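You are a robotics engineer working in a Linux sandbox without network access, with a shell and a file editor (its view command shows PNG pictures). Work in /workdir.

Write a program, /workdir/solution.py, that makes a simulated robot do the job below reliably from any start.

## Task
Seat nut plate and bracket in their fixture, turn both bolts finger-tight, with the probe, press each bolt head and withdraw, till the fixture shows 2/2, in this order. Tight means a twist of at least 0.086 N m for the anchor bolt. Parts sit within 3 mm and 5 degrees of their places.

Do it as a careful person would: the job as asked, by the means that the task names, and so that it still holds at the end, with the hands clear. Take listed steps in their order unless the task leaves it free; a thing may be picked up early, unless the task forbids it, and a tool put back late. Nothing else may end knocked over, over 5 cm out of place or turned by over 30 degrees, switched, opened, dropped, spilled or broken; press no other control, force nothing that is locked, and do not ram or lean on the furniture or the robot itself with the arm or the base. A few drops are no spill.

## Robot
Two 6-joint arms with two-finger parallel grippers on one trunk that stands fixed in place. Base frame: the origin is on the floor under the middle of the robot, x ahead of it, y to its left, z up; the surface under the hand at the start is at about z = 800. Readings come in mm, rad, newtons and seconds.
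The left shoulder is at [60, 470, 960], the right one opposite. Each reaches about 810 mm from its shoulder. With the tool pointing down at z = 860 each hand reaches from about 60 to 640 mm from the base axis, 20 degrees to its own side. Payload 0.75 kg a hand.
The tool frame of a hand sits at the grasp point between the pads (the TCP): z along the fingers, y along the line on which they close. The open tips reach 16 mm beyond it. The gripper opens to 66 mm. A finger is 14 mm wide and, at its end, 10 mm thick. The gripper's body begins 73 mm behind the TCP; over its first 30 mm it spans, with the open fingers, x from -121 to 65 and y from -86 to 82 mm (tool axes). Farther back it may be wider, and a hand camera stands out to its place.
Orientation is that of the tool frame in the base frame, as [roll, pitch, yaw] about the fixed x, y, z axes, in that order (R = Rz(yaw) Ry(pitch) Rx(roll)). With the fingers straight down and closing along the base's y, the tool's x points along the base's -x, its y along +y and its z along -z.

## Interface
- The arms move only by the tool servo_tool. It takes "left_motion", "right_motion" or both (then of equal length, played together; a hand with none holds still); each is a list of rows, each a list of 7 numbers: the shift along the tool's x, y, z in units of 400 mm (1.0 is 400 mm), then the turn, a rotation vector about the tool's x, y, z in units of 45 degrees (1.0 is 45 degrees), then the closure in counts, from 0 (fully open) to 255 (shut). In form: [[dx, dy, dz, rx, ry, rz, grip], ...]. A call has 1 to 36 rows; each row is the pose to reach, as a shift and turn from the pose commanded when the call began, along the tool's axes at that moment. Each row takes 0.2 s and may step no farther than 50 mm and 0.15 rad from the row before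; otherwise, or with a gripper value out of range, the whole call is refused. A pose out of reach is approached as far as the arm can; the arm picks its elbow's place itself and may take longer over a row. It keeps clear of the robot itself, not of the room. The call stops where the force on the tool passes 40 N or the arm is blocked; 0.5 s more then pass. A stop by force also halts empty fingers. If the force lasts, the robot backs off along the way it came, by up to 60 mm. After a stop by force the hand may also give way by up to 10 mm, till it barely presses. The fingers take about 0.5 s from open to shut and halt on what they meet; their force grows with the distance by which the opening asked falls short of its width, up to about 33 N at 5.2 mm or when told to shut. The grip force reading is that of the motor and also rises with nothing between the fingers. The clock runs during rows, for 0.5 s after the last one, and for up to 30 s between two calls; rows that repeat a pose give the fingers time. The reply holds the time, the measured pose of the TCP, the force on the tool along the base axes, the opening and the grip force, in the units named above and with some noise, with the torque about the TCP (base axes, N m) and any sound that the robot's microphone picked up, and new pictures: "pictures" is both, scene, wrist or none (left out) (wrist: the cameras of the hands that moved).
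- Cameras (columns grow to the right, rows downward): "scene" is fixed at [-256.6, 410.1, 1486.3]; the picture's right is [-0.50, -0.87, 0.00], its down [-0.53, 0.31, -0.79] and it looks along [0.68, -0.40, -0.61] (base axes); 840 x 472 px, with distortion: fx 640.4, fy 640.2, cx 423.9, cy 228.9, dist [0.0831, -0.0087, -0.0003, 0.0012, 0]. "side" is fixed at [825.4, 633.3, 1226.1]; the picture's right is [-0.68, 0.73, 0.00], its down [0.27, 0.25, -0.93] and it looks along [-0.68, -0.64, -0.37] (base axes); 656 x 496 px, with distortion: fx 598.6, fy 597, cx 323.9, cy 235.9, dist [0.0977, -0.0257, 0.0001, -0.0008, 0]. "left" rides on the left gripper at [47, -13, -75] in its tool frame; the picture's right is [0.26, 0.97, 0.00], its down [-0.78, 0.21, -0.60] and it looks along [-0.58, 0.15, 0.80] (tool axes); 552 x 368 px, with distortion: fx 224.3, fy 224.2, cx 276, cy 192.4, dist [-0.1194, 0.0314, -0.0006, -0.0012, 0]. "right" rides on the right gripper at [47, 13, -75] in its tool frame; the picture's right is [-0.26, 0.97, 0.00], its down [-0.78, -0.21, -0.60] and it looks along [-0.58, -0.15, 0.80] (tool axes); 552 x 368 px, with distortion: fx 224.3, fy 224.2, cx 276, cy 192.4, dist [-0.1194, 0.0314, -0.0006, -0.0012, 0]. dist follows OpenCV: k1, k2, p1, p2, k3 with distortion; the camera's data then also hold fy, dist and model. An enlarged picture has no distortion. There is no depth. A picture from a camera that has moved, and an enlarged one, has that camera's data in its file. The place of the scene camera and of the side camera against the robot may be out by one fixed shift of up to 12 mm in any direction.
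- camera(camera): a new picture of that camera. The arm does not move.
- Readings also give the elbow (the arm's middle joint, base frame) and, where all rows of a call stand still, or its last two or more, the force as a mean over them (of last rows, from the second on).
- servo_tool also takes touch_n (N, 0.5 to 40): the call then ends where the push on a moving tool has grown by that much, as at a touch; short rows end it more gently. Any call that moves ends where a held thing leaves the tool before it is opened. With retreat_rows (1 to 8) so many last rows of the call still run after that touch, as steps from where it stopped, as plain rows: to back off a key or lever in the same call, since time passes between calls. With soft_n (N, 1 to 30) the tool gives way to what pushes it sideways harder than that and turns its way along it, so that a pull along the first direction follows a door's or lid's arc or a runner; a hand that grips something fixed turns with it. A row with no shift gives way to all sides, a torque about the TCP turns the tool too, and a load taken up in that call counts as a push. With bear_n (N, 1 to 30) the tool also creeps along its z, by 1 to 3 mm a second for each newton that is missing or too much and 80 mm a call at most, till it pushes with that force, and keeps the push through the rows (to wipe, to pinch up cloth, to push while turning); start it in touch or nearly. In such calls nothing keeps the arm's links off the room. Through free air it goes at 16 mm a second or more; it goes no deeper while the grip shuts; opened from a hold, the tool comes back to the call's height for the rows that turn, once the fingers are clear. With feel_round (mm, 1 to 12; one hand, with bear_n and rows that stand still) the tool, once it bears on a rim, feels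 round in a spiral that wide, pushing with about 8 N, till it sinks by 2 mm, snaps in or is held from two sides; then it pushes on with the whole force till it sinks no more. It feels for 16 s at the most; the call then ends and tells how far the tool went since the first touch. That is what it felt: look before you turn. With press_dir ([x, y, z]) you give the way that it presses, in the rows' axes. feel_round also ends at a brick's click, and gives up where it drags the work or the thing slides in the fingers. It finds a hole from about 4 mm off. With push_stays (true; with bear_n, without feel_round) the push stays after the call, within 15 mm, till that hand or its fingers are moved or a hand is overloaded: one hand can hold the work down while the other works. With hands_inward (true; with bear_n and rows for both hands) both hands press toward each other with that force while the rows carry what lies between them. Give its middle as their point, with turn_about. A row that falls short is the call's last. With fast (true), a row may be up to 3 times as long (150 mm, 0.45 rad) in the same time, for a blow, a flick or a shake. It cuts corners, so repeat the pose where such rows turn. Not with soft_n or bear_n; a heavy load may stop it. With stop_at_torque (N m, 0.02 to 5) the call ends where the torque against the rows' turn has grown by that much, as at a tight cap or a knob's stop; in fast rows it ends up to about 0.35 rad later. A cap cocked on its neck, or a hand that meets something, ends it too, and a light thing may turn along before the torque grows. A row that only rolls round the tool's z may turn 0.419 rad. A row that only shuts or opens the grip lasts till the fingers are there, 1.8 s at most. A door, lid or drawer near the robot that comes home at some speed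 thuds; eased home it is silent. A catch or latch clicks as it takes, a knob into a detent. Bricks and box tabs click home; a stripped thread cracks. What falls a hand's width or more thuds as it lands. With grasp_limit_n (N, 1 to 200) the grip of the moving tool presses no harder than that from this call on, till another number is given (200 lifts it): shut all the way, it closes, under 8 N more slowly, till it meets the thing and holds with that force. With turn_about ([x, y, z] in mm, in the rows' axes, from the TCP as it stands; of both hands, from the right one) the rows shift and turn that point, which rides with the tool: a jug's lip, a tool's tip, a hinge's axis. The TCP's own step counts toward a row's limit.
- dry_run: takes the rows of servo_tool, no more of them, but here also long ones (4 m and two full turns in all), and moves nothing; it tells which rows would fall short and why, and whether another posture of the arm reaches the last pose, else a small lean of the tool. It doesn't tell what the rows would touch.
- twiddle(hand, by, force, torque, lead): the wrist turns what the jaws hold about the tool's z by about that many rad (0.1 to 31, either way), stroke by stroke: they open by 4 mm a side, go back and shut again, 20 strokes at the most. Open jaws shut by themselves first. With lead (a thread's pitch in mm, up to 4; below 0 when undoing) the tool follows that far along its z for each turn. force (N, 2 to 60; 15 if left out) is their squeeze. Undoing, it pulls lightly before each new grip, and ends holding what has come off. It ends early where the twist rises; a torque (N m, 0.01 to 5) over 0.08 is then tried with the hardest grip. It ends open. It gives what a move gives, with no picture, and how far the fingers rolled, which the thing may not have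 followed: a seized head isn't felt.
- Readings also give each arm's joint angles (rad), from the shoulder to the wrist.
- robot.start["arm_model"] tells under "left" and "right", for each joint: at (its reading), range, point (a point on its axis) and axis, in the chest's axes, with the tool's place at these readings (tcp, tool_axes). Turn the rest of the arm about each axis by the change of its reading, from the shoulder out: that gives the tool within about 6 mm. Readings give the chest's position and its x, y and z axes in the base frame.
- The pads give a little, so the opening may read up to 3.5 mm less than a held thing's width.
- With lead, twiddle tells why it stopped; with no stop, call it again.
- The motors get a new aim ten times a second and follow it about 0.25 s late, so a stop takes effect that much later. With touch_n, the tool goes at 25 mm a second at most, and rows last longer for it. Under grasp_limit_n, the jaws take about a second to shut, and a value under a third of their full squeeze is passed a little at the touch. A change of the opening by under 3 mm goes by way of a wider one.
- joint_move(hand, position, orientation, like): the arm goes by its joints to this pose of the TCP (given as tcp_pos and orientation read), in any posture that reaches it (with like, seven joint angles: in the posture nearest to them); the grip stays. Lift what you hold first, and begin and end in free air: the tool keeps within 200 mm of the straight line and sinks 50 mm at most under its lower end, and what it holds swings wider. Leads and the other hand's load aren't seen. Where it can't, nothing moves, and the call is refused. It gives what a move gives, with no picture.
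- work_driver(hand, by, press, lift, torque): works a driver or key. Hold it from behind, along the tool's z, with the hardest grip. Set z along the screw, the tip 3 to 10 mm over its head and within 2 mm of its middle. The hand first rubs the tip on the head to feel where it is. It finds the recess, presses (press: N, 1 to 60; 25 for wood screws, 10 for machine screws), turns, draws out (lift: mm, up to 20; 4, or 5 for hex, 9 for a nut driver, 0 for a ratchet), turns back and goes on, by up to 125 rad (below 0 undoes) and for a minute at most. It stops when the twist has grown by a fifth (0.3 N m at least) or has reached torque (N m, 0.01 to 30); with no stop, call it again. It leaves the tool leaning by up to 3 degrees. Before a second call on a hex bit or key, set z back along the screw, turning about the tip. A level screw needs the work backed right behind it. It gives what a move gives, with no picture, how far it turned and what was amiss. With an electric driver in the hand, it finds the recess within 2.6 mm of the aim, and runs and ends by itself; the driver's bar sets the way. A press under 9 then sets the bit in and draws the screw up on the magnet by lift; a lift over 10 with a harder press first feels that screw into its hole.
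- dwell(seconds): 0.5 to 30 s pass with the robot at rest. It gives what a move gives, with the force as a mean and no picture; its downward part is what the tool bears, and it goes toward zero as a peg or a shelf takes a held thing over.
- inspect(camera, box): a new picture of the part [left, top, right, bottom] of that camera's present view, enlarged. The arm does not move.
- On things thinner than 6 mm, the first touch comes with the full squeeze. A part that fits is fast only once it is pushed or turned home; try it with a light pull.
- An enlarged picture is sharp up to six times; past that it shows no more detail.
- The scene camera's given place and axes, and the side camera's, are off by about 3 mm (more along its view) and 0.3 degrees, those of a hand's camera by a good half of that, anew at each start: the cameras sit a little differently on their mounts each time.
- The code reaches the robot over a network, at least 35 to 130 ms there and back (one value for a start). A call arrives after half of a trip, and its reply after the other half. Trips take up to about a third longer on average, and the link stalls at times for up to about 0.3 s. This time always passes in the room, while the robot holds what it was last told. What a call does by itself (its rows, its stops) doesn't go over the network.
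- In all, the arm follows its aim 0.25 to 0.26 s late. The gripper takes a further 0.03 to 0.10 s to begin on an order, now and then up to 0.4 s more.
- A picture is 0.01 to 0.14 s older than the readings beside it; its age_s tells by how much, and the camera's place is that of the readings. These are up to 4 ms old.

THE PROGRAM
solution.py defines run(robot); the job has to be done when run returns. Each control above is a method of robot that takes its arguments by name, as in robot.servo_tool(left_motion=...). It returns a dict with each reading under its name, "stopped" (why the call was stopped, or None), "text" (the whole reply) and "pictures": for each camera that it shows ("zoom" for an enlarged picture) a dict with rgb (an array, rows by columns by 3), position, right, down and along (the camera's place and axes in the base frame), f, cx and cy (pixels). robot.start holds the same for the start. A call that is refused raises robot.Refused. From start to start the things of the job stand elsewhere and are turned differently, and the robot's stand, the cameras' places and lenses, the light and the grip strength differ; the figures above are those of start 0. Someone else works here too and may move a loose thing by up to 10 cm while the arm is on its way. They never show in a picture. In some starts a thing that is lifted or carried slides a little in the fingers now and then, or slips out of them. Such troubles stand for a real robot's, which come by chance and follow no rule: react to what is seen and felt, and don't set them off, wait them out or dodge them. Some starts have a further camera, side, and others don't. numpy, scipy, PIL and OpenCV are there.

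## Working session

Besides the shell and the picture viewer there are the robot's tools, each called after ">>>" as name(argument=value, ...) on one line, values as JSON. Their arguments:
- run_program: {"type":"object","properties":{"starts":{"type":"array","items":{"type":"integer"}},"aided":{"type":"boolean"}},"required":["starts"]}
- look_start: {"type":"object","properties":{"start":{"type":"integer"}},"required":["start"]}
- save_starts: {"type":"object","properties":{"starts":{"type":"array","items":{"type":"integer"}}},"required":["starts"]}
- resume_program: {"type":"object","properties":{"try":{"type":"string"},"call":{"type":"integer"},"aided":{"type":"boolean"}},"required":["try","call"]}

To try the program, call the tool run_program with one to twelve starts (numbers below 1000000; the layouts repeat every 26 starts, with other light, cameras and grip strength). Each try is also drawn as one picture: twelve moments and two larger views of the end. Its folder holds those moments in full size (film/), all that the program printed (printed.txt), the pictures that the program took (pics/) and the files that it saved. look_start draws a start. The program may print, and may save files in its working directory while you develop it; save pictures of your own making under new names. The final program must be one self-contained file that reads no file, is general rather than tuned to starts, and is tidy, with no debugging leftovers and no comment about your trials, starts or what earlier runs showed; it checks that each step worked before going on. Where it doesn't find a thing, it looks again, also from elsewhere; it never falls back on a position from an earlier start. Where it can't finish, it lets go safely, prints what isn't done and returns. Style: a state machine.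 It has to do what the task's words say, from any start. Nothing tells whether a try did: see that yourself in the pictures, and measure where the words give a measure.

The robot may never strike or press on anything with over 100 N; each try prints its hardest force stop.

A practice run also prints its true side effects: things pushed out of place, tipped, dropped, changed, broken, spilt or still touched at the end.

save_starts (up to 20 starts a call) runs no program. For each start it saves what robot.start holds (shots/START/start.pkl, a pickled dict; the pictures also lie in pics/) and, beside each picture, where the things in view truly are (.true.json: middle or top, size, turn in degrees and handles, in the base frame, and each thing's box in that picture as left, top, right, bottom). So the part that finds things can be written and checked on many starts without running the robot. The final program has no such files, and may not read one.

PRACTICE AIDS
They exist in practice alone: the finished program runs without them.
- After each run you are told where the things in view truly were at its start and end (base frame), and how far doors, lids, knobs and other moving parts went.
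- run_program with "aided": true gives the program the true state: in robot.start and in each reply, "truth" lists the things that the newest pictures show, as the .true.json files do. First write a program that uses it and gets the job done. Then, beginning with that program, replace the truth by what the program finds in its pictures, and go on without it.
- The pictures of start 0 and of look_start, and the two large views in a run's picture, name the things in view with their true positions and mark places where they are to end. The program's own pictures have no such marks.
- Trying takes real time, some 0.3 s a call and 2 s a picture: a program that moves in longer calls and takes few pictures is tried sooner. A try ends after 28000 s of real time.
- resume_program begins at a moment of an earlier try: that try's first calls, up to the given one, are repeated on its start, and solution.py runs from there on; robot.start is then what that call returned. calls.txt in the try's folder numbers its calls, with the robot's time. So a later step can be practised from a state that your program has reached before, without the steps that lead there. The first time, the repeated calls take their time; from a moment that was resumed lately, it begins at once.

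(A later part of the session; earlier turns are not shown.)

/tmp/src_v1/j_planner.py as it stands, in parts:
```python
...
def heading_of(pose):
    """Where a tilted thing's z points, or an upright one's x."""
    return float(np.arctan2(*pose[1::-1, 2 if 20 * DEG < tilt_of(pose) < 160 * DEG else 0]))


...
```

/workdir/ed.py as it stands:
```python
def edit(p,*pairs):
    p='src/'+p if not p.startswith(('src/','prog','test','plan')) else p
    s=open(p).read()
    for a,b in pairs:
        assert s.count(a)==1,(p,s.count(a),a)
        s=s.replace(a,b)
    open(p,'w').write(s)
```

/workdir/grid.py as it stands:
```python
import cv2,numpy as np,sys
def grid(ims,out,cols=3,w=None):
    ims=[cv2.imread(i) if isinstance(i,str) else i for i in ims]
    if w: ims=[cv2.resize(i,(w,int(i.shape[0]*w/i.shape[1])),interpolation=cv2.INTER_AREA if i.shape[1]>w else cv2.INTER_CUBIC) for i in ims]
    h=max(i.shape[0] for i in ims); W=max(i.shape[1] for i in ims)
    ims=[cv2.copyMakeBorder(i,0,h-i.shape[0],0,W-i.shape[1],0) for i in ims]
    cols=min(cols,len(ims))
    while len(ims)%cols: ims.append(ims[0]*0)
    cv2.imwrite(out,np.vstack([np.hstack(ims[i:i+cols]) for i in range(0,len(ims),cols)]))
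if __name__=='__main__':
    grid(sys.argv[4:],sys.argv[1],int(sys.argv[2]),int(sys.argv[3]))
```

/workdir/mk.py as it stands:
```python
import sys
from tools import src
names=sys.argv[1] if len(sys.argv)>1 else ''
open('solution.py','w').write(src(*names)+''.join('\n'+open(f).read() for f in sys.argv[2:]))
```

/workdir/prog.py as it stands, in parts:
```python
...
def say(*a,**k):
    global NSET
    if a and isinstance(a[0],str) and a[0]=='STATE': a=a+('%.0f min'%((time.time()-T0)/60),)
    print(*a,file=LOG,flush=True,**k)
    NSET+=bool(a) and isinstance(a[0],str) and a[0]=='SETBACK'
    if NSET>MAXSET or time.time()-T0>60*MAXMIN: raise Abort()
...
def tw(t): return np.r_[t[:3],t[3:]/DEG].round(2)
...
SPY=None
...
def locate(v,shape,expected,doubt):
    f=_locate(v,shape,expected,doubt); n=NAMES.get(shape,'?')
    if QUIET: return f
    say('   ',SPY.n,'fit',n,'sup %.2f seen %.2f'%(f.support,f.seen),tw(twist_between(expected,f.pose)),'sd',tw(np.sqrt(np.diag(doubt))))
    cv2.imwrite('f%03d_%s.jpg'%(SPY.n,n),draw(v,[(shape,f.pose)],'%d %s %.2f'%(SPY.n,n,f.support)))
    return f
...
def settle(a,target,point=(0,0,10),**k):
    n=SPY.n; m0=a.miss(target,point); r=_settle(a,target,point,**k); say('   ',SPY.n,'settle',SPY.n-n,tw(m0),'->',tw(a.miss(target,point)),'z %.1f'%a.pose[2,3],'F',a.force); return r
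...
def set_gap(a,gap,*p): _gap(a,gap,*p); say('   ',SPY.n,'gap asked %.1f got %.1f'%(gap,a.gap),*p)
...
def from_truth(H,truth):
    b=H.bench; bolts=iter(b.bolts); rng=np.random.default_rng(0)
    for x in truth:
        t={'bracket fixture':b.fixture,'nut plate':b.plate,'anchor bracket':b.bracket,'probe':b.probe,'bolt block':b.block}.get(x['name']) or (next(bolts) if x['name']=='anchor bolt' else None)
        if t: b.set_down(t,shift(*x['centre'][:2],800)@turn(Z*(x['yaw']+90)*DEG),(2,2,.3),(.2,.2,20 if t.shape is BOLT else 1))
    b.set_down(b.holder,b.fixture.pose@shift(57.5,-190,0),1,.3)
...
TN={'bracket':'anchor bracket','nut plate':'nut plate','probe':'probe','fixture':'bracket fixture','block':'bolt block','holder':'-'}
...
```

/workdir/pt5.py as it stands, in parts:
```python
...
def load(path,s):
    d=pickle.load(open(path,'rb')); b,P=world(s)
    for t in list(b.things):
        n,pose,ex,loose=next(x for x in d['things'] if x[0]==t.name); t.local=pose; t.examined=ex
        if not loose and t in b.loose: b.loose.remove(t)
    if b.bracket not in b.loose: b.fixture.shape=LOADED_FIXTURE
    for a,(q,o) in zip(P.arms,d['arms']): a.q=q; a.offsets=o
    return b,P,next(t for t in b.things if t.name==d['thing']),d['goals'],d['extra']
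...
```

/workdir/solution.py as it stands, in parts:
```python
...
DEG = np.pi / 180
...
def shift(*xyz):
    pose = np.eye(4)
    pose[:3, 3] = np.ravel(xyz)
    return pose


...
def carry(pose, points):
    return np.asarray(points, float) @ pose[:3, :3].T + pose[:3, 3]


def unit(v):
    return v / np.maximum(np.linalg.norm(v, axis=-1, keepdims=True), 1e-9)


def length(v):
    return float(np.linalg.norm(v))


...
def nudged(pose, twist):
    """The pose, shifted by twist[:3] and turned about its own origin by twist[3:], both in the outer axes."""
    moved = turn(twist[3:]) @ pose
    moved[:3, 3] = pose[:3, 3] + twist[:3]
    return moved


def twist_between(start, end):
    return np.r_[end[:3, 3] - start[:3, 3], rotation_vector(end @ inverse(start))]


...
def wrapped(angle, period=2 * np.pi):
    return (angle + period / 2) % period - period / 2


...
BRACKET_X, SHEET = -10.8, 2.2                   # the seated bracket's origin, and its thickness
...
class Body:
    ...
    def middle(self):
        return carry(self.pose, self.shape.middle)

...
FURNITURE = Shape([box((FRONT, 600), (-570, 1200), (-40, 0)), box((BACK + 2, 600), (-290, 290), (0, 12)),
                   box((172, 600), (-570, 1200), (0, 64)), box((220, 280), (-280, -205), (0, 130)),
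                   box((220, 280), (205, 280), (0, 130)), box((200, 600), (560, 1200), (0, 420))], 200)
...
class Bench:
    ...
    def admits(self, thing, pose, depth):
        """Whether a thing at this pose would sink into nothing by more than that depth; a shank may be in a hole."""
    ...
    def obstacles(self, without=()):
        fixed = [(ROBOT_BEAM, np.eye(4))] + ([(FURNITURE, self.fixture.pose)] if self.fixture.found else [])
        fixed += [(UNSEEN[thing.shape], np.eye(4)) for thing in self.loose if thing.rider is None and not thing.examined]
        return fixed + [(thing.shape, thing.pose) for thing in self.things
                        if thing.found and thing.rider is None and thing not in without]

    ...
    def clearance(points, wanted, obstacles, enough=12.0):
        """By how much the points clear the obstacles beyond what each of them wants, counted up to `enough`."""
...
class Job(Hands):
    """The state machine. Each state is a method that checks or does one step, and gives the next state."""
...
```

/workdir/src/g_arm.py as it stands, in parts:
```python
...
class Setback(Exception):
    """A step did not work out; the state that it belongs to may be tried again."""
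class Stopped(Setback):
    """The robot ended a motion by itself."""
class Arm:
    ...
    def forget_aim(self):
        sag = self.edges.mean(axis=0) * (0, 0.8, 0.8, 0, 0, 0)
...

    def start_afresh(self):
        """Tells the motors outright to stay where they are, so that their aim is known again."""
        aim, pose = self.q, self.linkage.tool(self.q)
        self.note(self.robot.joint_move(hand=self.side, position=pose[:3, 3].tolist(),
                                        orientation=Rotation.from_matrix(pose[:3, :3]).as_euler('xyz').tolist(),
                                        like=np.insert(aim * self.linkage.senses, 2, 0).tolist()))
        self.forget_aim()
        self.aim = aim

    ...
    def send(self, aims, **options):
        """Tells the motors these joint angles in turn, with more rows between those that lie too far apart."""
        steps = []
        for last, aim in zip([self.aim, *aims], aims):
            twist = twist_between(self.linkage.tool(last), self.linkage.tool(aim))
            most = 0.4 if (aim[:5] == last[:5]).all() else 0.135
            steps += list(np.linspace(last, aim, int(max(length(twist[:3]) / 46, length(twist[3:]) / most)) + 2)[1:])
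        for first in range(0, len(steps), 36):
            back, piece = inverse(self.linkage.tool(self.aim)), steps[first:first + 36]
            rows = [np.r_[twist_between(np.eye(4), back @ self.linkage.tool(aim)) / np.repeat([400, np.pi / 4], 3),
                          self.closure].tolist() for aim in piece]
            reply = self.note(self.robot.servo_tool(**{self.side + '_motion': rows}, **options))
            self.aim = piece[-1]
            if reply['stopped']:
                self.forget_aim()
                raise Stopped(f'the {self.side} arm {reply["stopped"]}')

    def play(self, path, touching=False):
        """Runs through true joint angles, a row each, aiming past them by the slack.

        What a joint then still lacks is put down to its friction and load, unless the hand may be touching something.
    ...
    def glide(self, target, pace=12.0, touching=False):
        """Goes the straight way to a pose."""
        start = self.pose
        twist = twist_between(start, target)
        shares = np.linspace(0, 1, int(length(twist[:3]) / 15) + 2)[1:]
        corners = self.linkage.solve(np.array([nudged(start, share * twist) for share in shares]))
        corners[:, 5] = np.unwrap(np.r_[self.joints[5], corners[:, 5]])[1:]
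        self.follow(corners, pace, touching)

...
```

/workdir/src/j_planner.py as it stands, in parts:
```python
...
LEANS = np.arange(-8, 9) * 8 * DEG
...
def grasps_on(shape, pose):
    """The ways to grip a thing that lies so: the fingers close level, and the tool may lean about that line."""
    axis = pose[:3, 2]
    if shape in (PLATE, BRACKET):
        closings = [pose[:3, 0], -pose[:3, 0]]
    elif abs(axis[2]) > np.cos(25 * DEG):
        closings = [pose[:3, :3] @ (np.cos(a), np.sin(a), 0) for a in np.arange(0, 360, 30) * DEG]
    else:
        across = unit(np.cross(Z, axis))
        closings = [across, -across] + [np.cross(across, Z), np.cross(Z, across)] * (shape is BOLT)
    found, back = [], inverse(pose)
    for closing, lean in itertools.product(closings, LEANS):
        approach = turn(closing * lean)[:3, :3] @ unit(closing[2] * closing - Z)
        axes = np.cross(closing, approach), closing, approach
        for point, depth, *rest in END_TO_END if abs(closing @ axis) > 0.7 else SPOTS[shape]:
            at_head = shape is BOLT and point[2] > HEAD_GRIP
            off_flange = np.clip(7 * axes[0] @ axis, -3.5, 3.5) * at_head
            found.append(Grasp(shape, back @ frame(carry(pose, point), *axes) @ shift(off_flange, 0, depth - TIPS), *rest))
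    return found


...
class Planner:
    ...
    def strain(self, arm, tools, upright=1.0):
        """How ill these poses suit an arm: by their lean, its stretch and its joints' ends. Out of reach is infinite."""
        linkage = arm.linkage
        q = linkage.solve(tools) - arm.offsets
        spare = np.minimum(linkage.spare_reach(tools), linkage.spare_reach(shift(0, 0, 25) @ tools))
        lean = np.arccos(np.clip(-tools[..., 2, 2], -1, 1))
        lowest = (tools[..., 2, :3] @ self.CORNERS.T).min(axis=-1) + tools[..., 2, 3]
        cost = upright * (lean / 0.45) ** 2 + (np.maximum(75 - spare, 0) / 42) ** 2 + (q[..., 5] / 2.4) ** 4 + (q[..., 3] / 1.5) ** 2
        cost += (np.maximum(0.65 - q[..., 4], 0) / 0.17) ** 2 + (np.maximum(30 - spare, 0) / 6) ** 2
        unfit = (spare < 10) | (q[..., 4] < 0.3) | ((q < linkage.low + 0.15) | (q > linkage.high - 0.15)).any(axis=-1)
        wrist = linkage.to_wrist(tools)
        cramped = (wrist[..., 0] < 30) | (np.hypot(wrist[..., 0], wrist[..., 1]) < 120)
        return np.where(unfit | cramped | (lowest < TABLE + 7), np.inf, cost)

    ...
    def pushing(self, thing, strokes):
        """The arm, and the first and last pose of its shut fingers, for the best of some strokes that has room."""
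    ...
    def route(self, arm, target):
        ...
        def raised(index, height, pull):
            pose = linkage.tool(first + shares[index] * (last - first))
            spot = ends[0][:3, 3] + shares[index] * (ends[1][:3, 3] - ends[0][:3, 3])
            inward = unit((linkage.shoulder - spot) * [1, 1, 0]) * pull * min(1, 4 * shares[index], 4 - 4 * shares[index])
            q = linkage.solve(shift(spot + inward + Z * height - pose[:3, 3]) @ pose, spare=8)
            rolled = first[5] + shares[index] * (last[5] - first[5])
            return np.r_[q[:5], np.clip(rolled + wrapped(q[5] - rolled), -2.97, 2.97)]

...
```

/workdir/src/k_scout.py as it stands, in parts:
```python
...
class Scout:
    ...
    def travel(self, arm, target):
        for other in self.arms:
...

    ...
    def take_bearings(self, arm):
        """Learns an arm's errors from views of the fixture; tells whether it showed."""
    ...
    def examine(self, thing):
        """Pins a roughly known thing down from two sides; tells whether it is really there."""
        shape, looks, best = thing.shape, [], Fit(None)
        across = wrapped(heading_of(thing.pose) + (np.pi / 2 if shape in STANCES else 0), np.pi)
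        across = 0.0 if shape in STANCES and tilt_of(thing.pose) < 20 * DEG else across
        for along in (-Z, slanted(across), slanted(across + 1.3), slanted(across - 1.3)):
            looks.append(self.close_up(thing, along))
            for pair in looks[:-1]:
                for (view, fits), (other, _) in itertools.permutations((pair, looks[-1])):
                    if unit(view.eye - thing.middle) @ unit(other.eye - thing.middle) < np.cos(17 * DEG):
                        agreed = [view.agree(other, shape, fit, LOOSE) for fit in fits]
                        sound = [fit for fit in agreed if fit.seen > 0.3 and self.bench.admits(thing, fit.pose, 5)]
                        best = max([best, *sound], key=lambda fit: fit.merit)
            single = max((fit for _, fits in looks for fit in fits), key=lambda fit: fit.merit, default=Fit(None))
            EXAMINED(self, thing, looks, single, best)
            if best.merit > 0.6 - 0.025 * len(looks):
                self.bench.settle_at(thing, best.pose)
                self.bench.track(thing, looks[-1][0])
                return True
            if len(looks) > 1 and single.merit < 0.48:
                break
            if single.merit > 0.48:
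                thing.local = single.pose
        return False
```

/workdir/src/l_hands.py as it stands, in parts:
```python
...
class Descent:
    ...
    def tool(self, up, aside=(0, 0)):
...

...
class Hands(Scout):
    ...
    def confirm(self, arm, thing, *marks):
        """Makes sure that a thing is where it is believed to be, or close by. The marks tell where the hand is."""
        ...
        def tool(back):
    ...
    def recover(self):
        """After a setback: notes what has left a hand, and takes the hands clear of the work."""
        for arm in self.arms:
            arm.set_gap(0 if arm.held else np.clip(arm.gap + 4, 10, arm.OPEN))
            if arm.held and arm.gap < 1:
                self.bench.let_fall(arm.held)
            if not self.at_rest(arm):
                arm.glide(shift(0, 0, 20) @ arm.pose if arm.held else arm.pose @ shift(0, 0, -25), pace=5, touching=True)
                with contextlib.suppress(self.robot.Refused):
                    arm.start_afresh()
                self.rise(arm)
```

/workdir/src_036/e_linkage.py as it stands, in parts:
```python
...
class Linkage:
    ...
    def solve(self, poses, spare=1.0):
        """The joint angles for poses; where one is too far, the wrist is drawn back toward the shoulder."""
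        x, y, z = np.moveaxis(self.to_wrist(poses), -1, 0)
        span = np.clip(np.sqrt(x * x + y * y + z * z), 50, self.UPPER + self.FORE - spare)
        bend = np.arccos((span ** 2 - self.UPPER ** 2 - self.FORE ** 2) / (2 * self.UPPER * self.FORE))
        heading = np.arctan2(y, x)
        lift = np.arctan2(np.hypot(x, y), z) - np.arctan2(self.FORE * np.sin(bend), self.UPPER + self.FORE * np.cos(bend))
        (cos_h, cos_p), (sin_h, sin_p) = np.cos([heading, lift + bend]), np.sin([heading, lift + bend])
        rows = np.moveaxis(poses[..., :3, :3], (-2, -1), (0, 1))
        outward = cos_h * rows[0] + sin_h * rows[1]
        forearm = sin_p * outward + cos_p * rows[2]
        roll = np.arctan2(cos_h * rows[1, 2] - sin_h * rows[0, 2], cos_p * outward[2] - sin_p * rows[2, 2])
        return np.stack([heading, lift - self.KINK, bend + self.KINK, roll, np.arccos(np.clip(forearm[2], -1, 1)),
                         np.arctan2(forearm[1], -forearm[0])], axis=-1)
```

```bash
cd /workdir && grep -h "TEXT" runs/03[0-7]_start*/log.txt | sed -E 's/^ +[0-9]+ //; s/[0-9.]+/N/g' | cut -c1-170 | sort | uniq -c | sort -rn | head -20; grep -l "out of reach" runs/03[0-7]_start*/log.txt; grep -E "LAY|MODE" runs/037_start64/log.txt; grep -A14 "LEG probe" runs/037_start64/log.txt | grep -v -E "fit |SWING" | cut -c1-150 | head -30; ls runs/037_start64/pics | head -30
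```

```text
     67 servo_tool TEXT ['stopped in row N (left hand): the torque grew by the amount asked; the commanded pose is now the measured one']
     30 servo_tool TEXT ['stopped in row N (right hand): the torque grew by the amount asked; the commanded pose is now the measured one']
     30 servo_tool TEXT ['left hand out of reach, approached as far as the arm can: row N (row N: joint N at its end (N is at the shoulder); short by N mm and N rad)']
     12 servo_tool TEXT ['stopped in row N (left hand): the held thing left the tool; the commanded pose is now the measured one']
     11 servo_tool TEXT ['left hand out of reach, approached as far as the arm can: row N (row N: joint N, N at its end (N is at the shoulder); short by N mm and N rad)']
      8 servo_tool TEXT ['stopped in row N (left hand): the force on the tool passed its limit at N N (the readings are from after the stop); the commanded pose is now the measur
      4 servo_tool TEXT ['stopped in row N (right hand): the held thing left the tool; the commanded pose is now the measured one']
      3 servo_tool TEXT ['left hand out of reach, approached as far as the arm can: row N (row N: joint N at its end (N is at the shoulder); short by N mm and N rad)', 'stopped i
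runs/034_start18/log.txt
runs/037_start59/log.txt
runs/037_start60/log.txt
runs/037_start62/log.txt
runs/037_start78/log.txt
MODE 64 flat /workdir/runs/037_start64
LAY probe 12.557623057831414
LEG probe right cost 9.0  w 34 at [  8.  -5. 144.] lean 24/65 60.8s
    545 gap asked 50.0 got 50.0
    551 settle 2 [-0.25  1.76 -5.01 -0.09 -0.32 -0.39] -> [ 0.36 -0.29  0.51 -0.02 -0.29 -0.05] z 842.6 F [-17.6 -12.7   0.7]
    553 settle 1 [ 1.3  -0.67 -0.16 -0.04 -0.37 -0.01] -> [-0.01 -0.72  0.1  -0.05 -0.06  0.06] z 824.9 F [-12.7 -11.3   3.2]
    556 settle 2 [-1.71 -1.5   0.39 -0.16 -0.04  0.09] -> [-0.46 -0.52 -0.74  0.28 -0.18 -0.06] z 825.8 F [-12.4 -11.3   0.2]
    557 gap asked 0.0 got 32.9 200
   ENDFOR probe [-18.  30.  34.] hold [  8.1  -6.8 143.4] tilt 88.9
    560 TRUTHNEW probe [465.0, -15.0, 930.0] 131.0 84
    561 TRUTHNEW probe [423.0, -1.0, 966.0] 23.0 49
000_left.json
000_left.png
000_right.json
000_right.png
000_scene.json
000_scene.png
000_side.json
000_side.png
004_zoom.json
004_zoom.png
005_zoom.json
005_zoom.png
007_zoom.json
007_zoom.png
010_zoom.json
010_zoom.png
012_zoom.json
012_zoom.png
016_zoom.json
016_zoom.png
017_zoom.json
017_zoom.png
020_zoom.json
020_zoom.png
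022_zoom.json
022_zoom.png
025_zoom.json
025_zoom.png
027_zoom.json
027_zoom.png
```

View /workdir/start0/pics/000_scene.png

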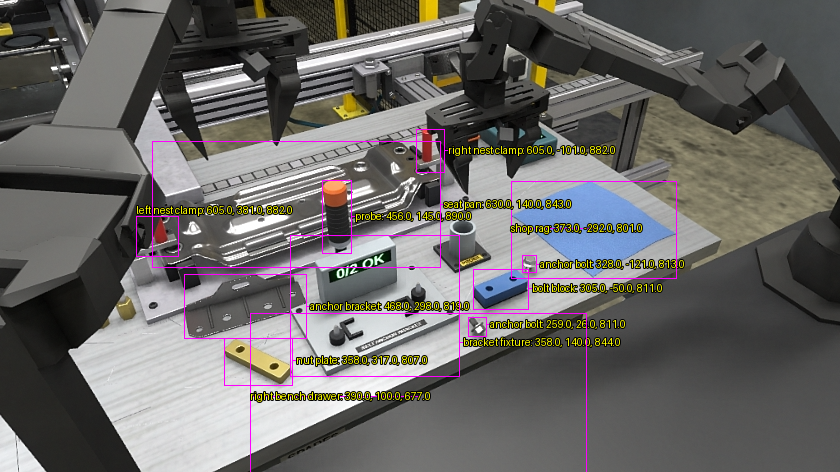

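```bash
cd /workdir && python - <<'E'
import json,glob
seen={}
for f in glob.glob('shots/0/pics/*.true.json')+glob.glob('shots/0/*.true.json'):
    d=json.load(open(f))
    for x in (d if isinstance(d,list) else d.get('things',d)):
        seen[(x['name'],tuple(x.get('centre',())))]=x
for k,x in sorted(seen.items()): print(x['name'],x.get('centre'),x.get('size'),x.get('yaw'))
E
cat ed.py; cat tools.py
```

```text
anchor bolt [259.0, 26.0, 811.0] [22.0, 22.0, 26.0] 131.0
anchor bolt [328.0, -121.0, 813.0] [22.0, 22.0, 26.0] -2.0
anchor bracket [468.0, 298.0, 819.0] [170.0, 62.0, 38.0] -97.0
bolt block [305.0, -50.0, 811.0] [80.0, 32.0, 22.0] -90.0
bracket fixture [358.0, 140.0, 844.0] [210.0, 135.0, 88.0] -90.0
left nest clamp [605.0, 381.0, 882.0] None None
nut plate [358.0, 317.0, 807.0] [100.0, 24.0, 14.0] -150.0
probe [456.0, 145.0, 890.0] [34.0, 34.0, 180.0] -64.0
right bench drawer [390.0, 100.0, 677.0] None None
right nest clamp [605.0, -101.0, 882.0] None None
seat pan [630.0, 140.0, 843.0] [486.0, 187.0, 36.0] -90.0
shop rag [373.0, -292.0, 801.0] None None
def edit(p,*pairs):
    p='src/'+p if not p.startswith(('src/','prog','test','plan')) else p
    s=open(p).read()
    for a,b in pairs:
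        assert s.count(a)==1,(p,s.count(a),a)
        s=s.replace(a,b)
    open(p,'w').write(s)
import glob,pickle
def src(*names):
    return ''.join(open(f).read() for f in sorted(glob.glob('/workdir/src/*.py')) if not names or f.split('/')[-1][0] in names)
from grid import grid
import cv2,numpy as np
def draw(view,items,k=1.0,text=None):
    im=cv2.resize(view.rgb[:,:,::-1],None,fx=k,fy=k,interpolation=cv2.INTER_CUBIC)
    for n,(shape,pose) in enumerate(items):
        _,px,nr,w,dark,_=view.outline(shape,pose)
        for p,d in zip(px,dark):
            cv2.circle(im,tuple(np.round(((p+.5)*k-.5)*16).astype(int).tolist()),14,[(0,0,255),(0,200,0),(255,0,255),(255,128,0)][n%4],-1,cv2.LINE_AA,4)
    if text: cv2.putText(im,text,(5,22),0,.7,(0,0,0),4); cv2.putText(im,text,(5,22),0,.7,(0,255,255),1)
    return im
def rect(view,pose,xr,yr,k=5,gridmm=10):
    xs=np.arange(xr[0],xr[1],1/k); ys=np.arange(yr[1],yr[0],-1/k)
    P=np.stack([*np.meshgrid(xs,ys),np.zeros((len(ys),len(xs)))],-1)@pose[:3,:3].T+pose[:3,3]
    im=cv2.remap(view.rgb[:,:,::-1],view.project(P).astype(np.float32),None,cv2.INTER_CUBIC)
    o=im.copy()
    for x in range(int(np.ceil(xr[0]/gridmm))*gridmm,int(xr[1]),gridmm):
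        u=int(round((x-xr[0])*k)); cv2.line(o,(u,0),(u,9999),(0,0,255),1); cv2.putText(im,str(x),(u+2,12),0,.4,(255,0,0),1);cv2.putText(o,str(x),(u+2,12),0,.4,(255,0,0),1)
    for y in range(int(np.ceil(yr[0]/gridmm))*gridmm,int(yr[1]),gridmm):
        v=int(round((yr[1]-y)*k)); cv2.line(o,(0,v),(9999,v),(0,0,255),1); cv2.putText(im,str(y),(2,v-2),0,.4,(255,0,0),1);cv2.putText(o,str(y),(2,v-2),0,.4,(255,0,0),1)
    return cv2.addWeighted(im,.65,o,.35,0)
```

```bash
cd /workdir && d=runs/037_start52; python grid.py v/a.jpg 2 500 $d/f246_exam.jpg $d/f248_exam.jpg $d/f250_exam.jpg $d/f252_exam.jpg; python - <<'E'
import json,numpy as np,glob
for n in (245,246,247,248,249,250,251,252):
    for f in glob.glob(f'/workdir/runs/037_start52/pics/{n}_*.json'):
        d=json.load(open(f)); p=np.array(d['position']); v=np.array([498,277,827])-p
        print(f[-14:],p.round(),(v/np.linalg.norm(v)).round(2))
E
grep -E "LOCATED (fix|hold|block|nut)" $d/log.txt; grep "fixture cand" $d/log.txt
```

```text
/247_zoom.json [ 351.  520. 1180.] [ 0.32 -0.54 -0.78]
/249_zoom.json [ 199.  522. 1162.] [ 0.58 -0.48 -0.66]
LOCATED holder [409.8 -47.1 829.1] tilt 0.1 TRUE None 5 calls 95s
LOCATED block [299.8 -49.  810.8] tilt 0.2 TRUE ([305.0, -50.0, 811.0], -90.0, 0) 6 calls 70s
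LOCATED nut plate [348.2 320.6 806.9] tilt 0.1 TRUE ([358.0, 317.0, 807.0], -150.0, 0) 4 calls 85s
LOCATED nut plate [333.7 141.8 820.4] tilt 3.3 TRUE ([340.0, 139.0, 823.0], 90.0, 4) 9 calls 77s
LOCATED nut plate [332.  142.9 817.8] tilt 2.8 TRUE ([340.0, 140.0, 819.0], 91.0, 0) 9 calls 56s
   fixture candidate [353.15 144.2  800.  ] 0.47209859767647555 1.0
```

View /workdir/v/a.jpg

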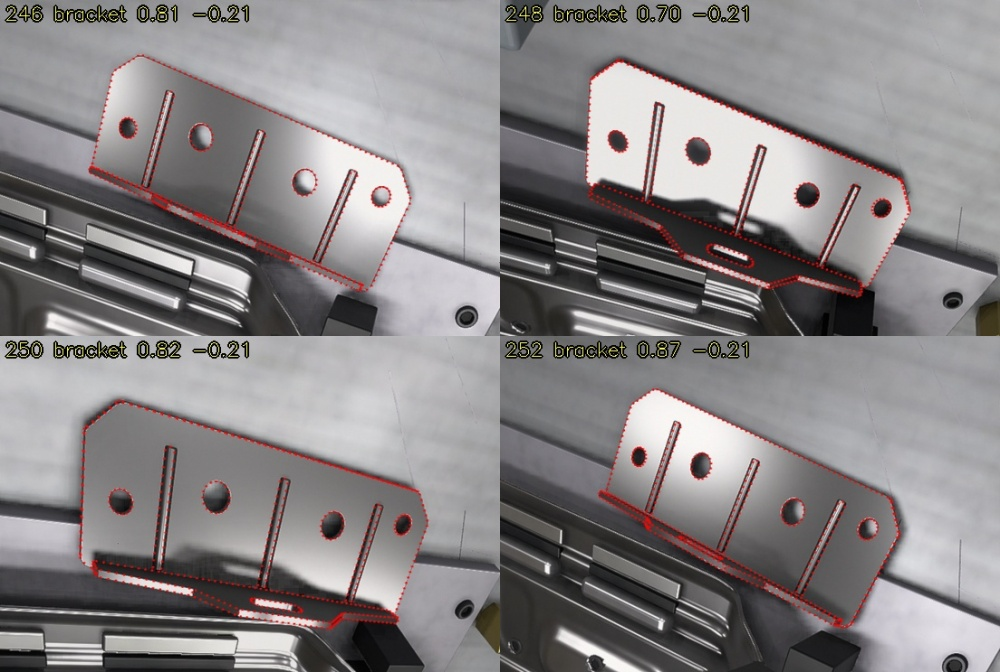

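```bash
cd /workdir && cp -r src src_037 && python - <<'E'
from ed import edit
edit('e_linkage.py',
("""                         np.arctan2(forearm[1], -forearm[0])], axis=-1)
""","""                         np.arctan2(forearm[1], -forearm[0])], axis=-1)

    @staticmethod
    def spare_bend(q):
        \"\"\"How far the wrist is from its straight position, and from the far side of that, where the forearm flips over.\"\"\"
        return q[..., 4] * (np.cos(q[..., 3]) + np.abs(np.sin(q[..., 3]))) - 0.3

    def eased(self, q):
        \"\"\"The same joint angles, with the wrist bent a little more if it has to be.\"\"\"
        along, across = q[4] * np.cos(q[3]) - min(self.spare_bend(q), 0), q[4] * np.sin(q[3])
        roll = np.arctan2(across, along)
        return np.r_[q[:3], roll, np.hypot(along, across), wrapped(q[5] + q[3] - roll)]
"""))
edit('g_arm.py',
("""        aim, pose = self.q, self.linkage.tool(self.q)
""","""        aim = self.linkage.eased(self.q)
        pose = self.linkage.tool(aim)
"""),
("""            if reply['stopped']:
                self.forget_aim()
                raise Stopped(f'the {self.side} arm {reply["stopped"]}')
""","""            if reply['stopped']:
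                self.forget_aim()
                raise Stopped(f'the {self.side} arm {reply["stopped"]}')
            if 'out of reach' in reply['text']:
                self.forget_aim()
                raise Setback(f'the {self.side} arm fell short')
"""),
("""        corners = self.linkage.solve(np.array([nudged(start, share * twist) for share in shares]))
""","""        corners = np.array([self.linkage.eased(self.linkage.solve(nudged(start, share * twist))) for share in shares])
"""))
edit('j_planner.py',
("""        unfit = (spare < 10) | (q[..., 4] < 0.3) | ((q < linkage.low + 0.15) | (q > linkage.high - 0.15)).any(axis=-1)
""","""        unfit = (spare < 10) | (q[..., 4] < 0.3) | (linkage.spare_bend(q + arm.offsets) < 0)
        unfit |= ((q < linkage.low + 0.15) | (q > linkage.high - 0.15)).any(axis=-1)
"""),
("""            q = linkage.solve(shift(spot + inward + Z * height - pose[:3, 3]) @ pose, spare=8)
""","""            q = linkage.eased(linkage.solve(shift(spot + inward + Z * height - pose[:3, 3]) @ pose, spare=8))
"""),
("""    for closing, lean in itertools.product(closings, LEANS):
""","""    for closing, lean in itertools.product([closing for closing in closings if abs(closing[2]) < 0.9], LEANS):
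"""))
edit('k_scout.py',
("""                    if unit(view.eye - thing.middle) @ unit(other.eye - thing.middle) < np.cos(17 * DEG):
""","""                    if unit(view.eye - thing.middle) @ unit(other.eye - thing.middle) < np.cos((17 if len(looks) < 4 else 9) * DEG):
"""),
("""self.bench.admits(thing, fit.pose, 5)]""","""self.bench.admits(thing, fit.pose, 2.5 + shape.radius / 8)]"""))
edit('l_hands.py',
("""                arm.glide(shift(0, 0, 20) @ arm.pose if arm.held else arm.pose @ shift(0, 0, -25), pace=5, touching=True)
                with contextlib.suppress(self.robot.Refused):
                    arm.start_afresh()
""","""                with contextlib.suppress(Setback, self.robot.Refused):
                    arm.glide(shift(0, 0, 20) @ arm.pose if arm.held else arm.pose @ shift(0, 0, -25), pace=5, touching=True)
                with contextlib.suppress(self.robot.Refused):
                    arm.start_afresh()
"""))
E
cat > test12.py <<'E'
import os
def truth_of(name,near):
    xs=[x for x in SPY.truth if x['name']==name]; xs.sort(key=lambda x:length(np.array(x['centre'])-near)); return xs[0]
def sync(j,t):
    x=truth_of(TN.get(t.name,'anchor bolt'),t.middle); return x['centre'],x['yaw'],x['tilt']
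def test(robot):
    s=int(os.getcwd().split('start')[-1]); j=Job(robot); b=j.bench
    from_truth(j,robot.truth)
    for t in b.things: t.examined=t.found
    for arm in j.arms: j.take_bearings(arm)
    def drag(t,top,pull,press,bear=None):
        arm,first,last=j.planner.pushing(t,[(0,top,top+pull)])
        arm.set_gap(0); j.travel(arm,shift(0,0,25)@first); before=t.middle; j.confirm(arm,t); moved=shift(t.middle-before)
        arm.settle(shift(0,0,10)@moved@first,across=1.5,upward=1.5,degrees=3)
        say('DRAG',t.name,arm.side,'pull',pull,'press',press,'lean %.0f'%(np.degrees(np.arccos(-first[2,2]))),sync(j,t),'F',arm.force)
        for sh in (0,.5,1):
            T=shift(0,0,-press)@moved@shift(sh*pull)@first
            arm.glide(T,2,touching=True); say('   at',sh,tw(twist_between(T,arm.pose))[:3],'F',arm.force,sync(j,t))
        arm.glide(shift(0,0,45)@T,6); say('   after',sync(j,t))
        t.examined=False; j.locate(t)
    def top(t):
        c=carry(t.pose,t.shape.cloud); return c[c[:,2].argmax()]
    k=s%2
    for t,z in ((b.plate,14),(b.bracket,SHEET)):
        t.examined=False; j.locate(t)
        for press,pull in ((3+k*2,(0,25,0)),(7+k*2,(-20,0,0) if t.middle[0]>330 else (20,0,0))):
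            try: drag(t,carry(t.pose,(0 if t is b.plate else -8,0,z)),np.array(pull,float),press)
            except Setback as e: say('FAIL',e); j.recover()
    t=min(b.bolts,key=lambda t:t.middle[0]); t.examined=False; j.locate(t)
    try:
        drag(t,t.middle+(18,0,10),np.array((-25.,0,0)) ,0) if t.middle[0]>330 else drag(t,t.middle+(-18,0,10),np.array((25.,0,0)),0)
    except Setback as e: say('FAIL',e); j.recover()
    for press in (4+k*2,8):
        for turn_ in (0,np.pi/2):
            h=heading_of(t.pose)+turn_; pull=30*np.array((np.cos(h),np.sin(h),0))
            room=lambda p: b.clearance((t.middle+p*1.3)[None],np.zeros(1),[o for o in b.obstacles([t]) if o[0] is not FURNITURE],60)-2*max(300-(t.middle+p)[0],0)
            pull=max((pull,-pull),key=room)
            try: drag(t,top(t),pull,press)
            except Setback as e: say('FAIL',e); j.recover()
E
python mk.py abcdefghijklm prog.py test12.py && python -c "exec(open('solution.py').read())" && python - <<'E'
import json,glob
for s in (2,3,6,7,11,12,19,21):
    out={}
    for f in glob.glob(f'/workdir/shots/{s}/pics/*.true.json'):
        d=json.load(open(f))
        for x in (d if isinstance(d,list) else d.get('things',d)):
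            if x['name'] in('anchor bolt','nut plate','anchor bracket','probe','bracket fixture','bolt block'): out[(x['name'][-7:],tuple(x['centre'][:2]))]=1
    print(s,list(out))
E
```

```text
2 [('t plate', (294.0, 80.0)), ('bracket', (414.0, 274.0)), ('or bolt', (506.0, -306.0)), ('or bolt', (348.0, -304.0)), ('probe', (412.0, -275.0)), ('fixture', (407.0, -10.0)), ('t block', (355.0, -200.0))]
3 [('t plate', (260.0, 138.0)), ('bracket', (338.0, 328.0)), ('or bolt', (443.0, -50.0)), ('or bolt', (263.0, -73.0)), ('probe', (472.0, 143.0)), ('fixture', (358.0, 40.0)), ('t block', (305.0, -150.0))]
6 [('t plate', (512.0, 204.0)), ('bracket', (452.0, 348.0)), ('or bolt', (492.0, -81.0)), ('or bolt', (352.0, 80.0)), ('probe', (402.0, -253.0)), ('fixture', (458.0, 40.0)), ('t block', (405.0, -150.0))]
7 [('t plate', (290.0, 150.0)), ('bracket', (425.0, 176.0)), ('or bolt', (460.0, -270.0)), ('or bolt', (470.0, -161.0)), ('probe', (474.0, -98.0)), ('fixture', (357.0, -60.0)), ('t block', (305.0, -250.0))]
11 [('t plate', (255.0, 17.0)), ('bracket', (398.0, 307.0)), ('or bolt', (445.0, -277.0)), ('or bolt', (292.0, -317.0)), ('probe', (458.0, 94.0)), ('fixture', (358.0, -10.0)), ('t block', (305.0, -200.0))]
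12 [('t plate', (306.0, 177.0)), ('bracket', (419.0, 252.0)), ('or bolt', (258.0, -123.0)), ('or bolt', (318.0, -304.0)), ('probe', (379.0, -309.0)), ('fixture', (357.0, -10.0)), ('t block', (305.0, -200.0))]
19 [('t plate', (420.0, 19.0)), ('bracket', (352.0, 180.0)), ('or bolt', (504.0, -119.0)), ('or bolt', (373.0, -415.0)), ('probe', (270.0, -16.0)), ('fixture', (357.0, -160.0)), ('t block', (305.0, -350.0))]
21 [('t plate', (292.0, 252.0)), ('bracket', (354.0, 353.0)), ('or bolt', (471.0, 116.0)), ('or bolt', (376.0, -180.0)), ('probe', (290.0, -182.0)), ('fixture', (358.0, 90.0)), ('t block', (305.0, -100.0))]
```

>>> run_program(starts=[7,12,21,3], aided=true)

```text
start 7: the program ran to its end; ended at 0 s after 0 calls; force stops 0; side effects: none; picture: runs/038_start7/film.png
truly, at the start (base frame, mm): nut plate middle [290.0, 150.0, 807.0], turned -119.0 degrees; anchor bracket middle [425.0, 176.0, 819.0], turned -80.0 degrees; anchor bolt middle [460.0, -270.0, 813.0], turned -118.0 degrees; anchor bolt middle [470.0, -161.0, 813.0], turned 127.0 degrees; probe middle [474.0, -98.0, 890.0], turned 59.0 degrees; bracket fixture middle [357.0, -60.0, 844.0], turned -90.0 degrees; bolt block middle [305.0, -250.0, 811.0], turned -90.0 degrees; right nest clamp middle [605.0, -301.0, 882.0], turned to 0.0 degrees (shut 0.0, open 100.0); left nest clamp middle [605.0, 181.0, 882.0], turned to 0.0 degrees (shut 0.0, open 100.0); shop rag middle [373.0, -492.0, 801.0]; alignment pin middle [545.0, 250.0, 827.0], turned -70.0 degrees; alignment pin middle [545.0, 285.0, 827.0], turned -90.0 degrees; right bench drawer middle [390.0, -100.0, 677.0], slid to 0.0 (shut 0.0, open 330.0)
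truly, at the end (base frame, mm): nut plate middle [290.0, 150.0, 807.0], turned -119.0 degrees; anchor bracket middle [425.0, 176.0, 819.0], turned -80.0 degrees; anchor bolt middle [460.0, -270.0, 813.0], turned -118.0 degrees; anchor bolt middle [470.0, -161.0, 813.0], turned 127.0 degrees; probe middle [474.0, -98.0, 890.0], turned 59.0 degrees; bracket fixture middle [357.0, -60.0, 844.0], turned -90.0 degrees; bolt block middle [305.0, -250.0, 811.0], turned -90.0 degrees; right nest clamp middle [605.0, -301.0, 882.0], turned to 0.0 degrees (shut 0.0, open 100.0); left nest clamp middle [605.0, 181.0, 882.0], turned to 0.0 degrees (shut 0.0, open 100.0); shop rag middle [373.0, -492.0, 801.0]; alignment pin middle [545.0, 250.0, 827.0], turned -70.0 degrees; alignment pin middle [545.0, 285.0, 827.0], turned -90.0 degrees; right bench drawer middle [390.0, -100.0, 677.0], slid to 0.0 (shut 0.0, open 330.0)
truly, parts that move: right nest clamp turns from 0 (shut) to 100 (open) degrees: 0 at the start, 0 to 0 on the way, 0 at the end; left nest clamp turns from 0 (shut) to 100 (open) degrees: 0 at the start, 0 to 0 on the way, 0 at the end; right bench drawer slides from 0 (shut) to 330 (open) mm: 0 at the start, 0 to 0 on the way, 0 at the end
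EXC

start 12: the program ran to its end; ended at 0 s after 0 calls; force stops 0; side effects: none; picture: runs/038_start12/film.png
truly, at the start (base frame, mm): nut plate middle [306.0, 177.0, 807.0], turned 41.0 degrees; anchor bracket middle [419.0, 252.0, 819.0], turned 83.0 degrees; anchor bolt middle [258.0, -123.0, 813.0], turned 134.0 degrees; anchor bolt middle [318.0, -304.0, 813.0], turned 45.0 degrees; probe middle [379.0, -309.0, 890.0], turned 23.0 degrees; bracket fixture middle [357.0, -10.0, 844.0], turned -90.0 degrees; bolt block middle [305.0, -200.0, 811.0], turned -90.0 degrees; shop rag middle [373.0, -442.0, 801.0]; right nest clamp middle [605.0, -251.0, 882.0], turned to 0.0 degrees (shut 0.0, open 100.0); left nest clamp middle [605.0, 231.0, 882.0], turned to 0.0 degrees (shut 0.0, open 100.0); right bench drawer middle [390.0, -50.0, 677.0], slid to 0.0 (shut 0.0, open 330.0); alignment pin middle [545.0, 300.0, 827.0], turned -70.0 degrees; seat pan middle [629.0, -10.0, 843.0], turned -90.0 degrees; battery pack middle [700.0, -380.0, 826.0], turned -90.0 degrees; alignment pin middle [545.0, 335.0, 827.0], turned -90.0 degrees; battery charger middle [660.0, -490.0, 823.0], turned -90.0 degrees
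truly, at the end (base frame, mm): nut plate middle [306.0, 177.0, 807.0], turned 41.0 degrees; anchor bracket middle [419.0, 252.0, 819.0], turned 83.0 degrees; anchor bolt middle [258.0, -123.0, 813.0], turned 134.0 degrees; anchor bolt middle [318.0, -304.0, 813.0], turned 45.0 degrees; probe middle [379.0, -309.0, 890.0], turned 23.0 degrees; bracket fixture middle [357.0, -10.0, 844.0], turned -90.0 degrees; bolt block middle [305.0, -200.0, 811.0], turned -90.0 degrees; shop rag middle [373.0, -442.0, 801.0]; right nest clamp middle [605.0, -251.0, 882.0], turned to 0.0 degrees (shut 0.0, open 100.0); left nest clamp middle [605.0, 231.0, 882.0], turned to 0.0 degrees (shut 0.0, open 100.0); right bench drawer middle [390.0, -50.0, 677.0], slid to 0.0 (shut 0.0, open 330.0); alignment pin middle [545.0, 300.0, 827.0], turned -70.0 degrees; seat pan middle [629.0, -10.0, 843.0], turned -90.0 degrees; battery pack middle [700.0, -380.0, 826.0], turned -90.0 degrees; alignment pin middle [545.0, 335.0, 827.0], turned -90.0 degrees; battery charger middle [660.0, -490.0, 823.0], turned -90.0 degrees
truly, parts that move: right nest clamp turns from 0 (shut) to 100 (open) degrees: 0 at the start, 0 to 0 on the way, 0 at the end; left nest clamp turns from 0 (shut) to 100 (open) degrees: 0 at the start, 0 to 0 on the way, 0 at the end; right bench drawer slides from 0 (shut) to 330 (open) mm: 0 at the start, 0 to 0 on the way, 0 at the end
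EXC

start 21: the program ran to its end; ended at 0 s after 0 calls; force stops 0; side effects: none; picture: runs/038_start21/film.png
truly, at the start (base frame, mm): nut plate middle [292.0, 252.0, 807.0], turned 35.0 degrees; anchor bracket middle [354.0, 353.0, 819.0], turned -11.0 degrees; anchor bolt middle [471.0, 116.0, 813.0], turned 3.0 degrees; anchor bolt middle [376.0, -180.0, 813.0], turned 150.0 degrees; probe middle [290.0, -182.0, 890.0], turned 22.0 degrees; bracket fixture middle [358.0, 90.0, 844.0], turned -90.0 degrees; bolt block middle [305.0, -100.0, 811.0], turned -90.0 degrees; shop rag middle [373.0, -342.0, 801.0]; right nest clamp middle [605.0, -151.0, 882.0], turned to 0.0 degrees (shut 0.0, open 100.0); right bench drawer middle [390.0, 50.0, 677.0], slid to 0.0 (shut 0.0, open 330.0)
truly, at the end (base frame, mm): nut plate middle [292.0, 252.0, 807.0], turned 35.0 degrees; anchor bracket middle [354.0, 353.0, 819.0], turned -11.0 degrees; anchor bolt middle [471.0, 116.0, 813.0], turned 3.0 degrees; anchor bolt middle [376.0, -180.0, 813.0], turned 150.0 degrees; probe middle [290.0, -182.0, 890.0], turned 22.0 degrees; bracket fixture middle [358.0, 90.0, 844.0], turned -90.0 degrees; bolt block middle [305.0, -100.0, 811.0], turned -90.0 degrees; shop rag middle [373.0, -342.0, 801.0]; right nest clamp middle [605.0, -151.0, 882.0], turned to 0.0 degrees (shut 0.0, open 100.0); right bench drawer middle [390.0, 50.0, 677.0], slid to 0.0 (shut 0.0, open 330.0)
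truly, parts that move: right nest clamp turns from 0 (shut) to 100 (open) degrees: 0 at the start, 0 to 0 on the way, 0 at the end; right bench drawer slides from 0 (shut) to 330 (open) mm: 0 at the start, 0 to 0 on the way, 0 at the end
EXC

start 3: the program ran to its end; ended at 0 s after 0 calls; force stops 0; side effects: none; picture: runs/038_start3/film.png
truly, at the start (base frame, mm): nut plate middle [260.0, 138.0, 807.0], turned 106.0 degrees; anchor bracket middle [338.0, 328.0, 819.0], turned 48.0 degrees; anchor bolt middle [443.0, -50.0, 813.0], turned 125.0 degrees; anchor bolt middle [263.0, -73.0, 813.0], turned 119.0 degrees; probe middle [472.0, 143.0, 890.0], turned 96.0 degrees; bracket fixture middle [358.0, 40.0, 844.0], turned -90.0 degrees; bolt block middle [305.0, -150.0, 811.0], turned -90.0 degrees; right bench drawer middle [390.0, 0.0, 677.0], slid to 0.0 (shut 0.0, open 330.0); right nest clamp middle [605.0, -201.0, 882.0], turned to 0.0 degrees (shut 0.0, open 100.0); seat pan middle [630.0, 40.0, 843.0], turned -90.0 degrees; left nest clamp middle [605.0, 281.0, 882.0], turned to 0.0 degrees (shut 0.0, open 100.0); alignment pin middle [545.0, 350.0, 827.0], turned -70.0 degrees; shop rag middle [373.0, -392.0, 801.0]
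truly, at the end (base frame, mm): nut plate middle [260.0, 138.0, 807.0], turned 106.0 degrees; anchor bracket middle [338.0, 328.0, 819.0], turned 48.0 degrees; anchor bolt middle [443.0, -50.0, 813.0], turned 125.0 degrees; anchor bolt middle [263.0, -73.0, 813.0], turned 119.0 degrees; probe middle [472.0, 143.0, 890.0], turned 96.0 degrees; bracket fixture middle [358.0, 40.0, 844.0], turned -90.0 degrees; bolt block middle [305.0, -150.0, 811.0], turned -90.0 degrees; right bench drawer middle [390.0, 0.0, 677.0], slid to 0.0 (shut 0.0, open 330.0); right nest clamp middle [605.0, -201.0, 882.0], turned to 0.0 degrees (shut 0.0, open 100.0); seat pan middle [630.0, 40.0, 843.0], turned -90.0 degrees; left nest clamp middle [605.0, 281.0, 882.0], turned to 0.0 degrees (shut 0.0, open 100.0); alignment pin middle [545.0, 350.0, 827.0], turned -70.0 degrees; shop rag middle [373.0, -392.0, 801.0]
truly, parts that move: right bench drawer slides from 0 (shut) to 330 (open) mm: 0 at the start, 0 to 0 on the way, 0 at the end; right nest clamp turns from 0 (shut) to 100 (open) degrees: 0 at the start, 0 to 0 on the way, 0 at the end; left nest clamp turns from 0 (shut) to 100 (open) degrees: 0 at the start, 0 to 0 on the way, 0 at the end
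EXC
```

```bash
cd /workdir && cat runs/038_start7/log.txt
```

```text
Traceback (most recent call last):
  File "solution.py", line 2351, in run
    try: test(SPY)
         ~~~~^^^^^
  File "solution.py", line 2406, in test
    from_truth(j,robot.truth)
    ~~~~~~~~~~^^^^^^^^^^^^^^^
  File "solution.py", line 2346, in from_truth
    if t: b.set_down(t,shift(*x['centre'][:2],800)@turn(Z*(x['yaw']+90)*DEG),(2,2,.3),(.2,.2,20 if t.shape is BOLT else 1))
          ~~~~~~~~~~^^^^^^^^^^^^^^^^^^^^^^^^^^^^^^^^^^^^^^^^^^^^^^^^^^^^^^^^^^^^^^^^^^^^^^^^^^^^^^^^^^^^^^^^^^^^^^^^^^^^^^^
  File "solution.py", line 996, in set_down
    self.belief.reset(thing, spread(mm, degrees), () if thing is self.fixture else self.fixture.links(pose[:3, 3]))
                                                                                   ~~~~~~~~~~~~~~~~~~^^^^^^^^^^^^^
  File "solution.py", line 662, in links
    return [(self, lever(point - self.pose[:3, 3]))]
                                 ~~~~~~~~~^^^^^^^
TypeError: 'NoneType' object is not subscriptable
```

```bash
cd /workdir && python - <<'E'
from ed import edit
edit('prog.py',("    for x in truth:\n        t={","    for x in sorted(truth,key=lambda x:x['name']!='bracket fixture'):\n        t={"))
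E
python mk.py abcdefghijklm prog.py test12.py && python -c "exec(open('solution.py').read())"
```

```text
(no output)
```

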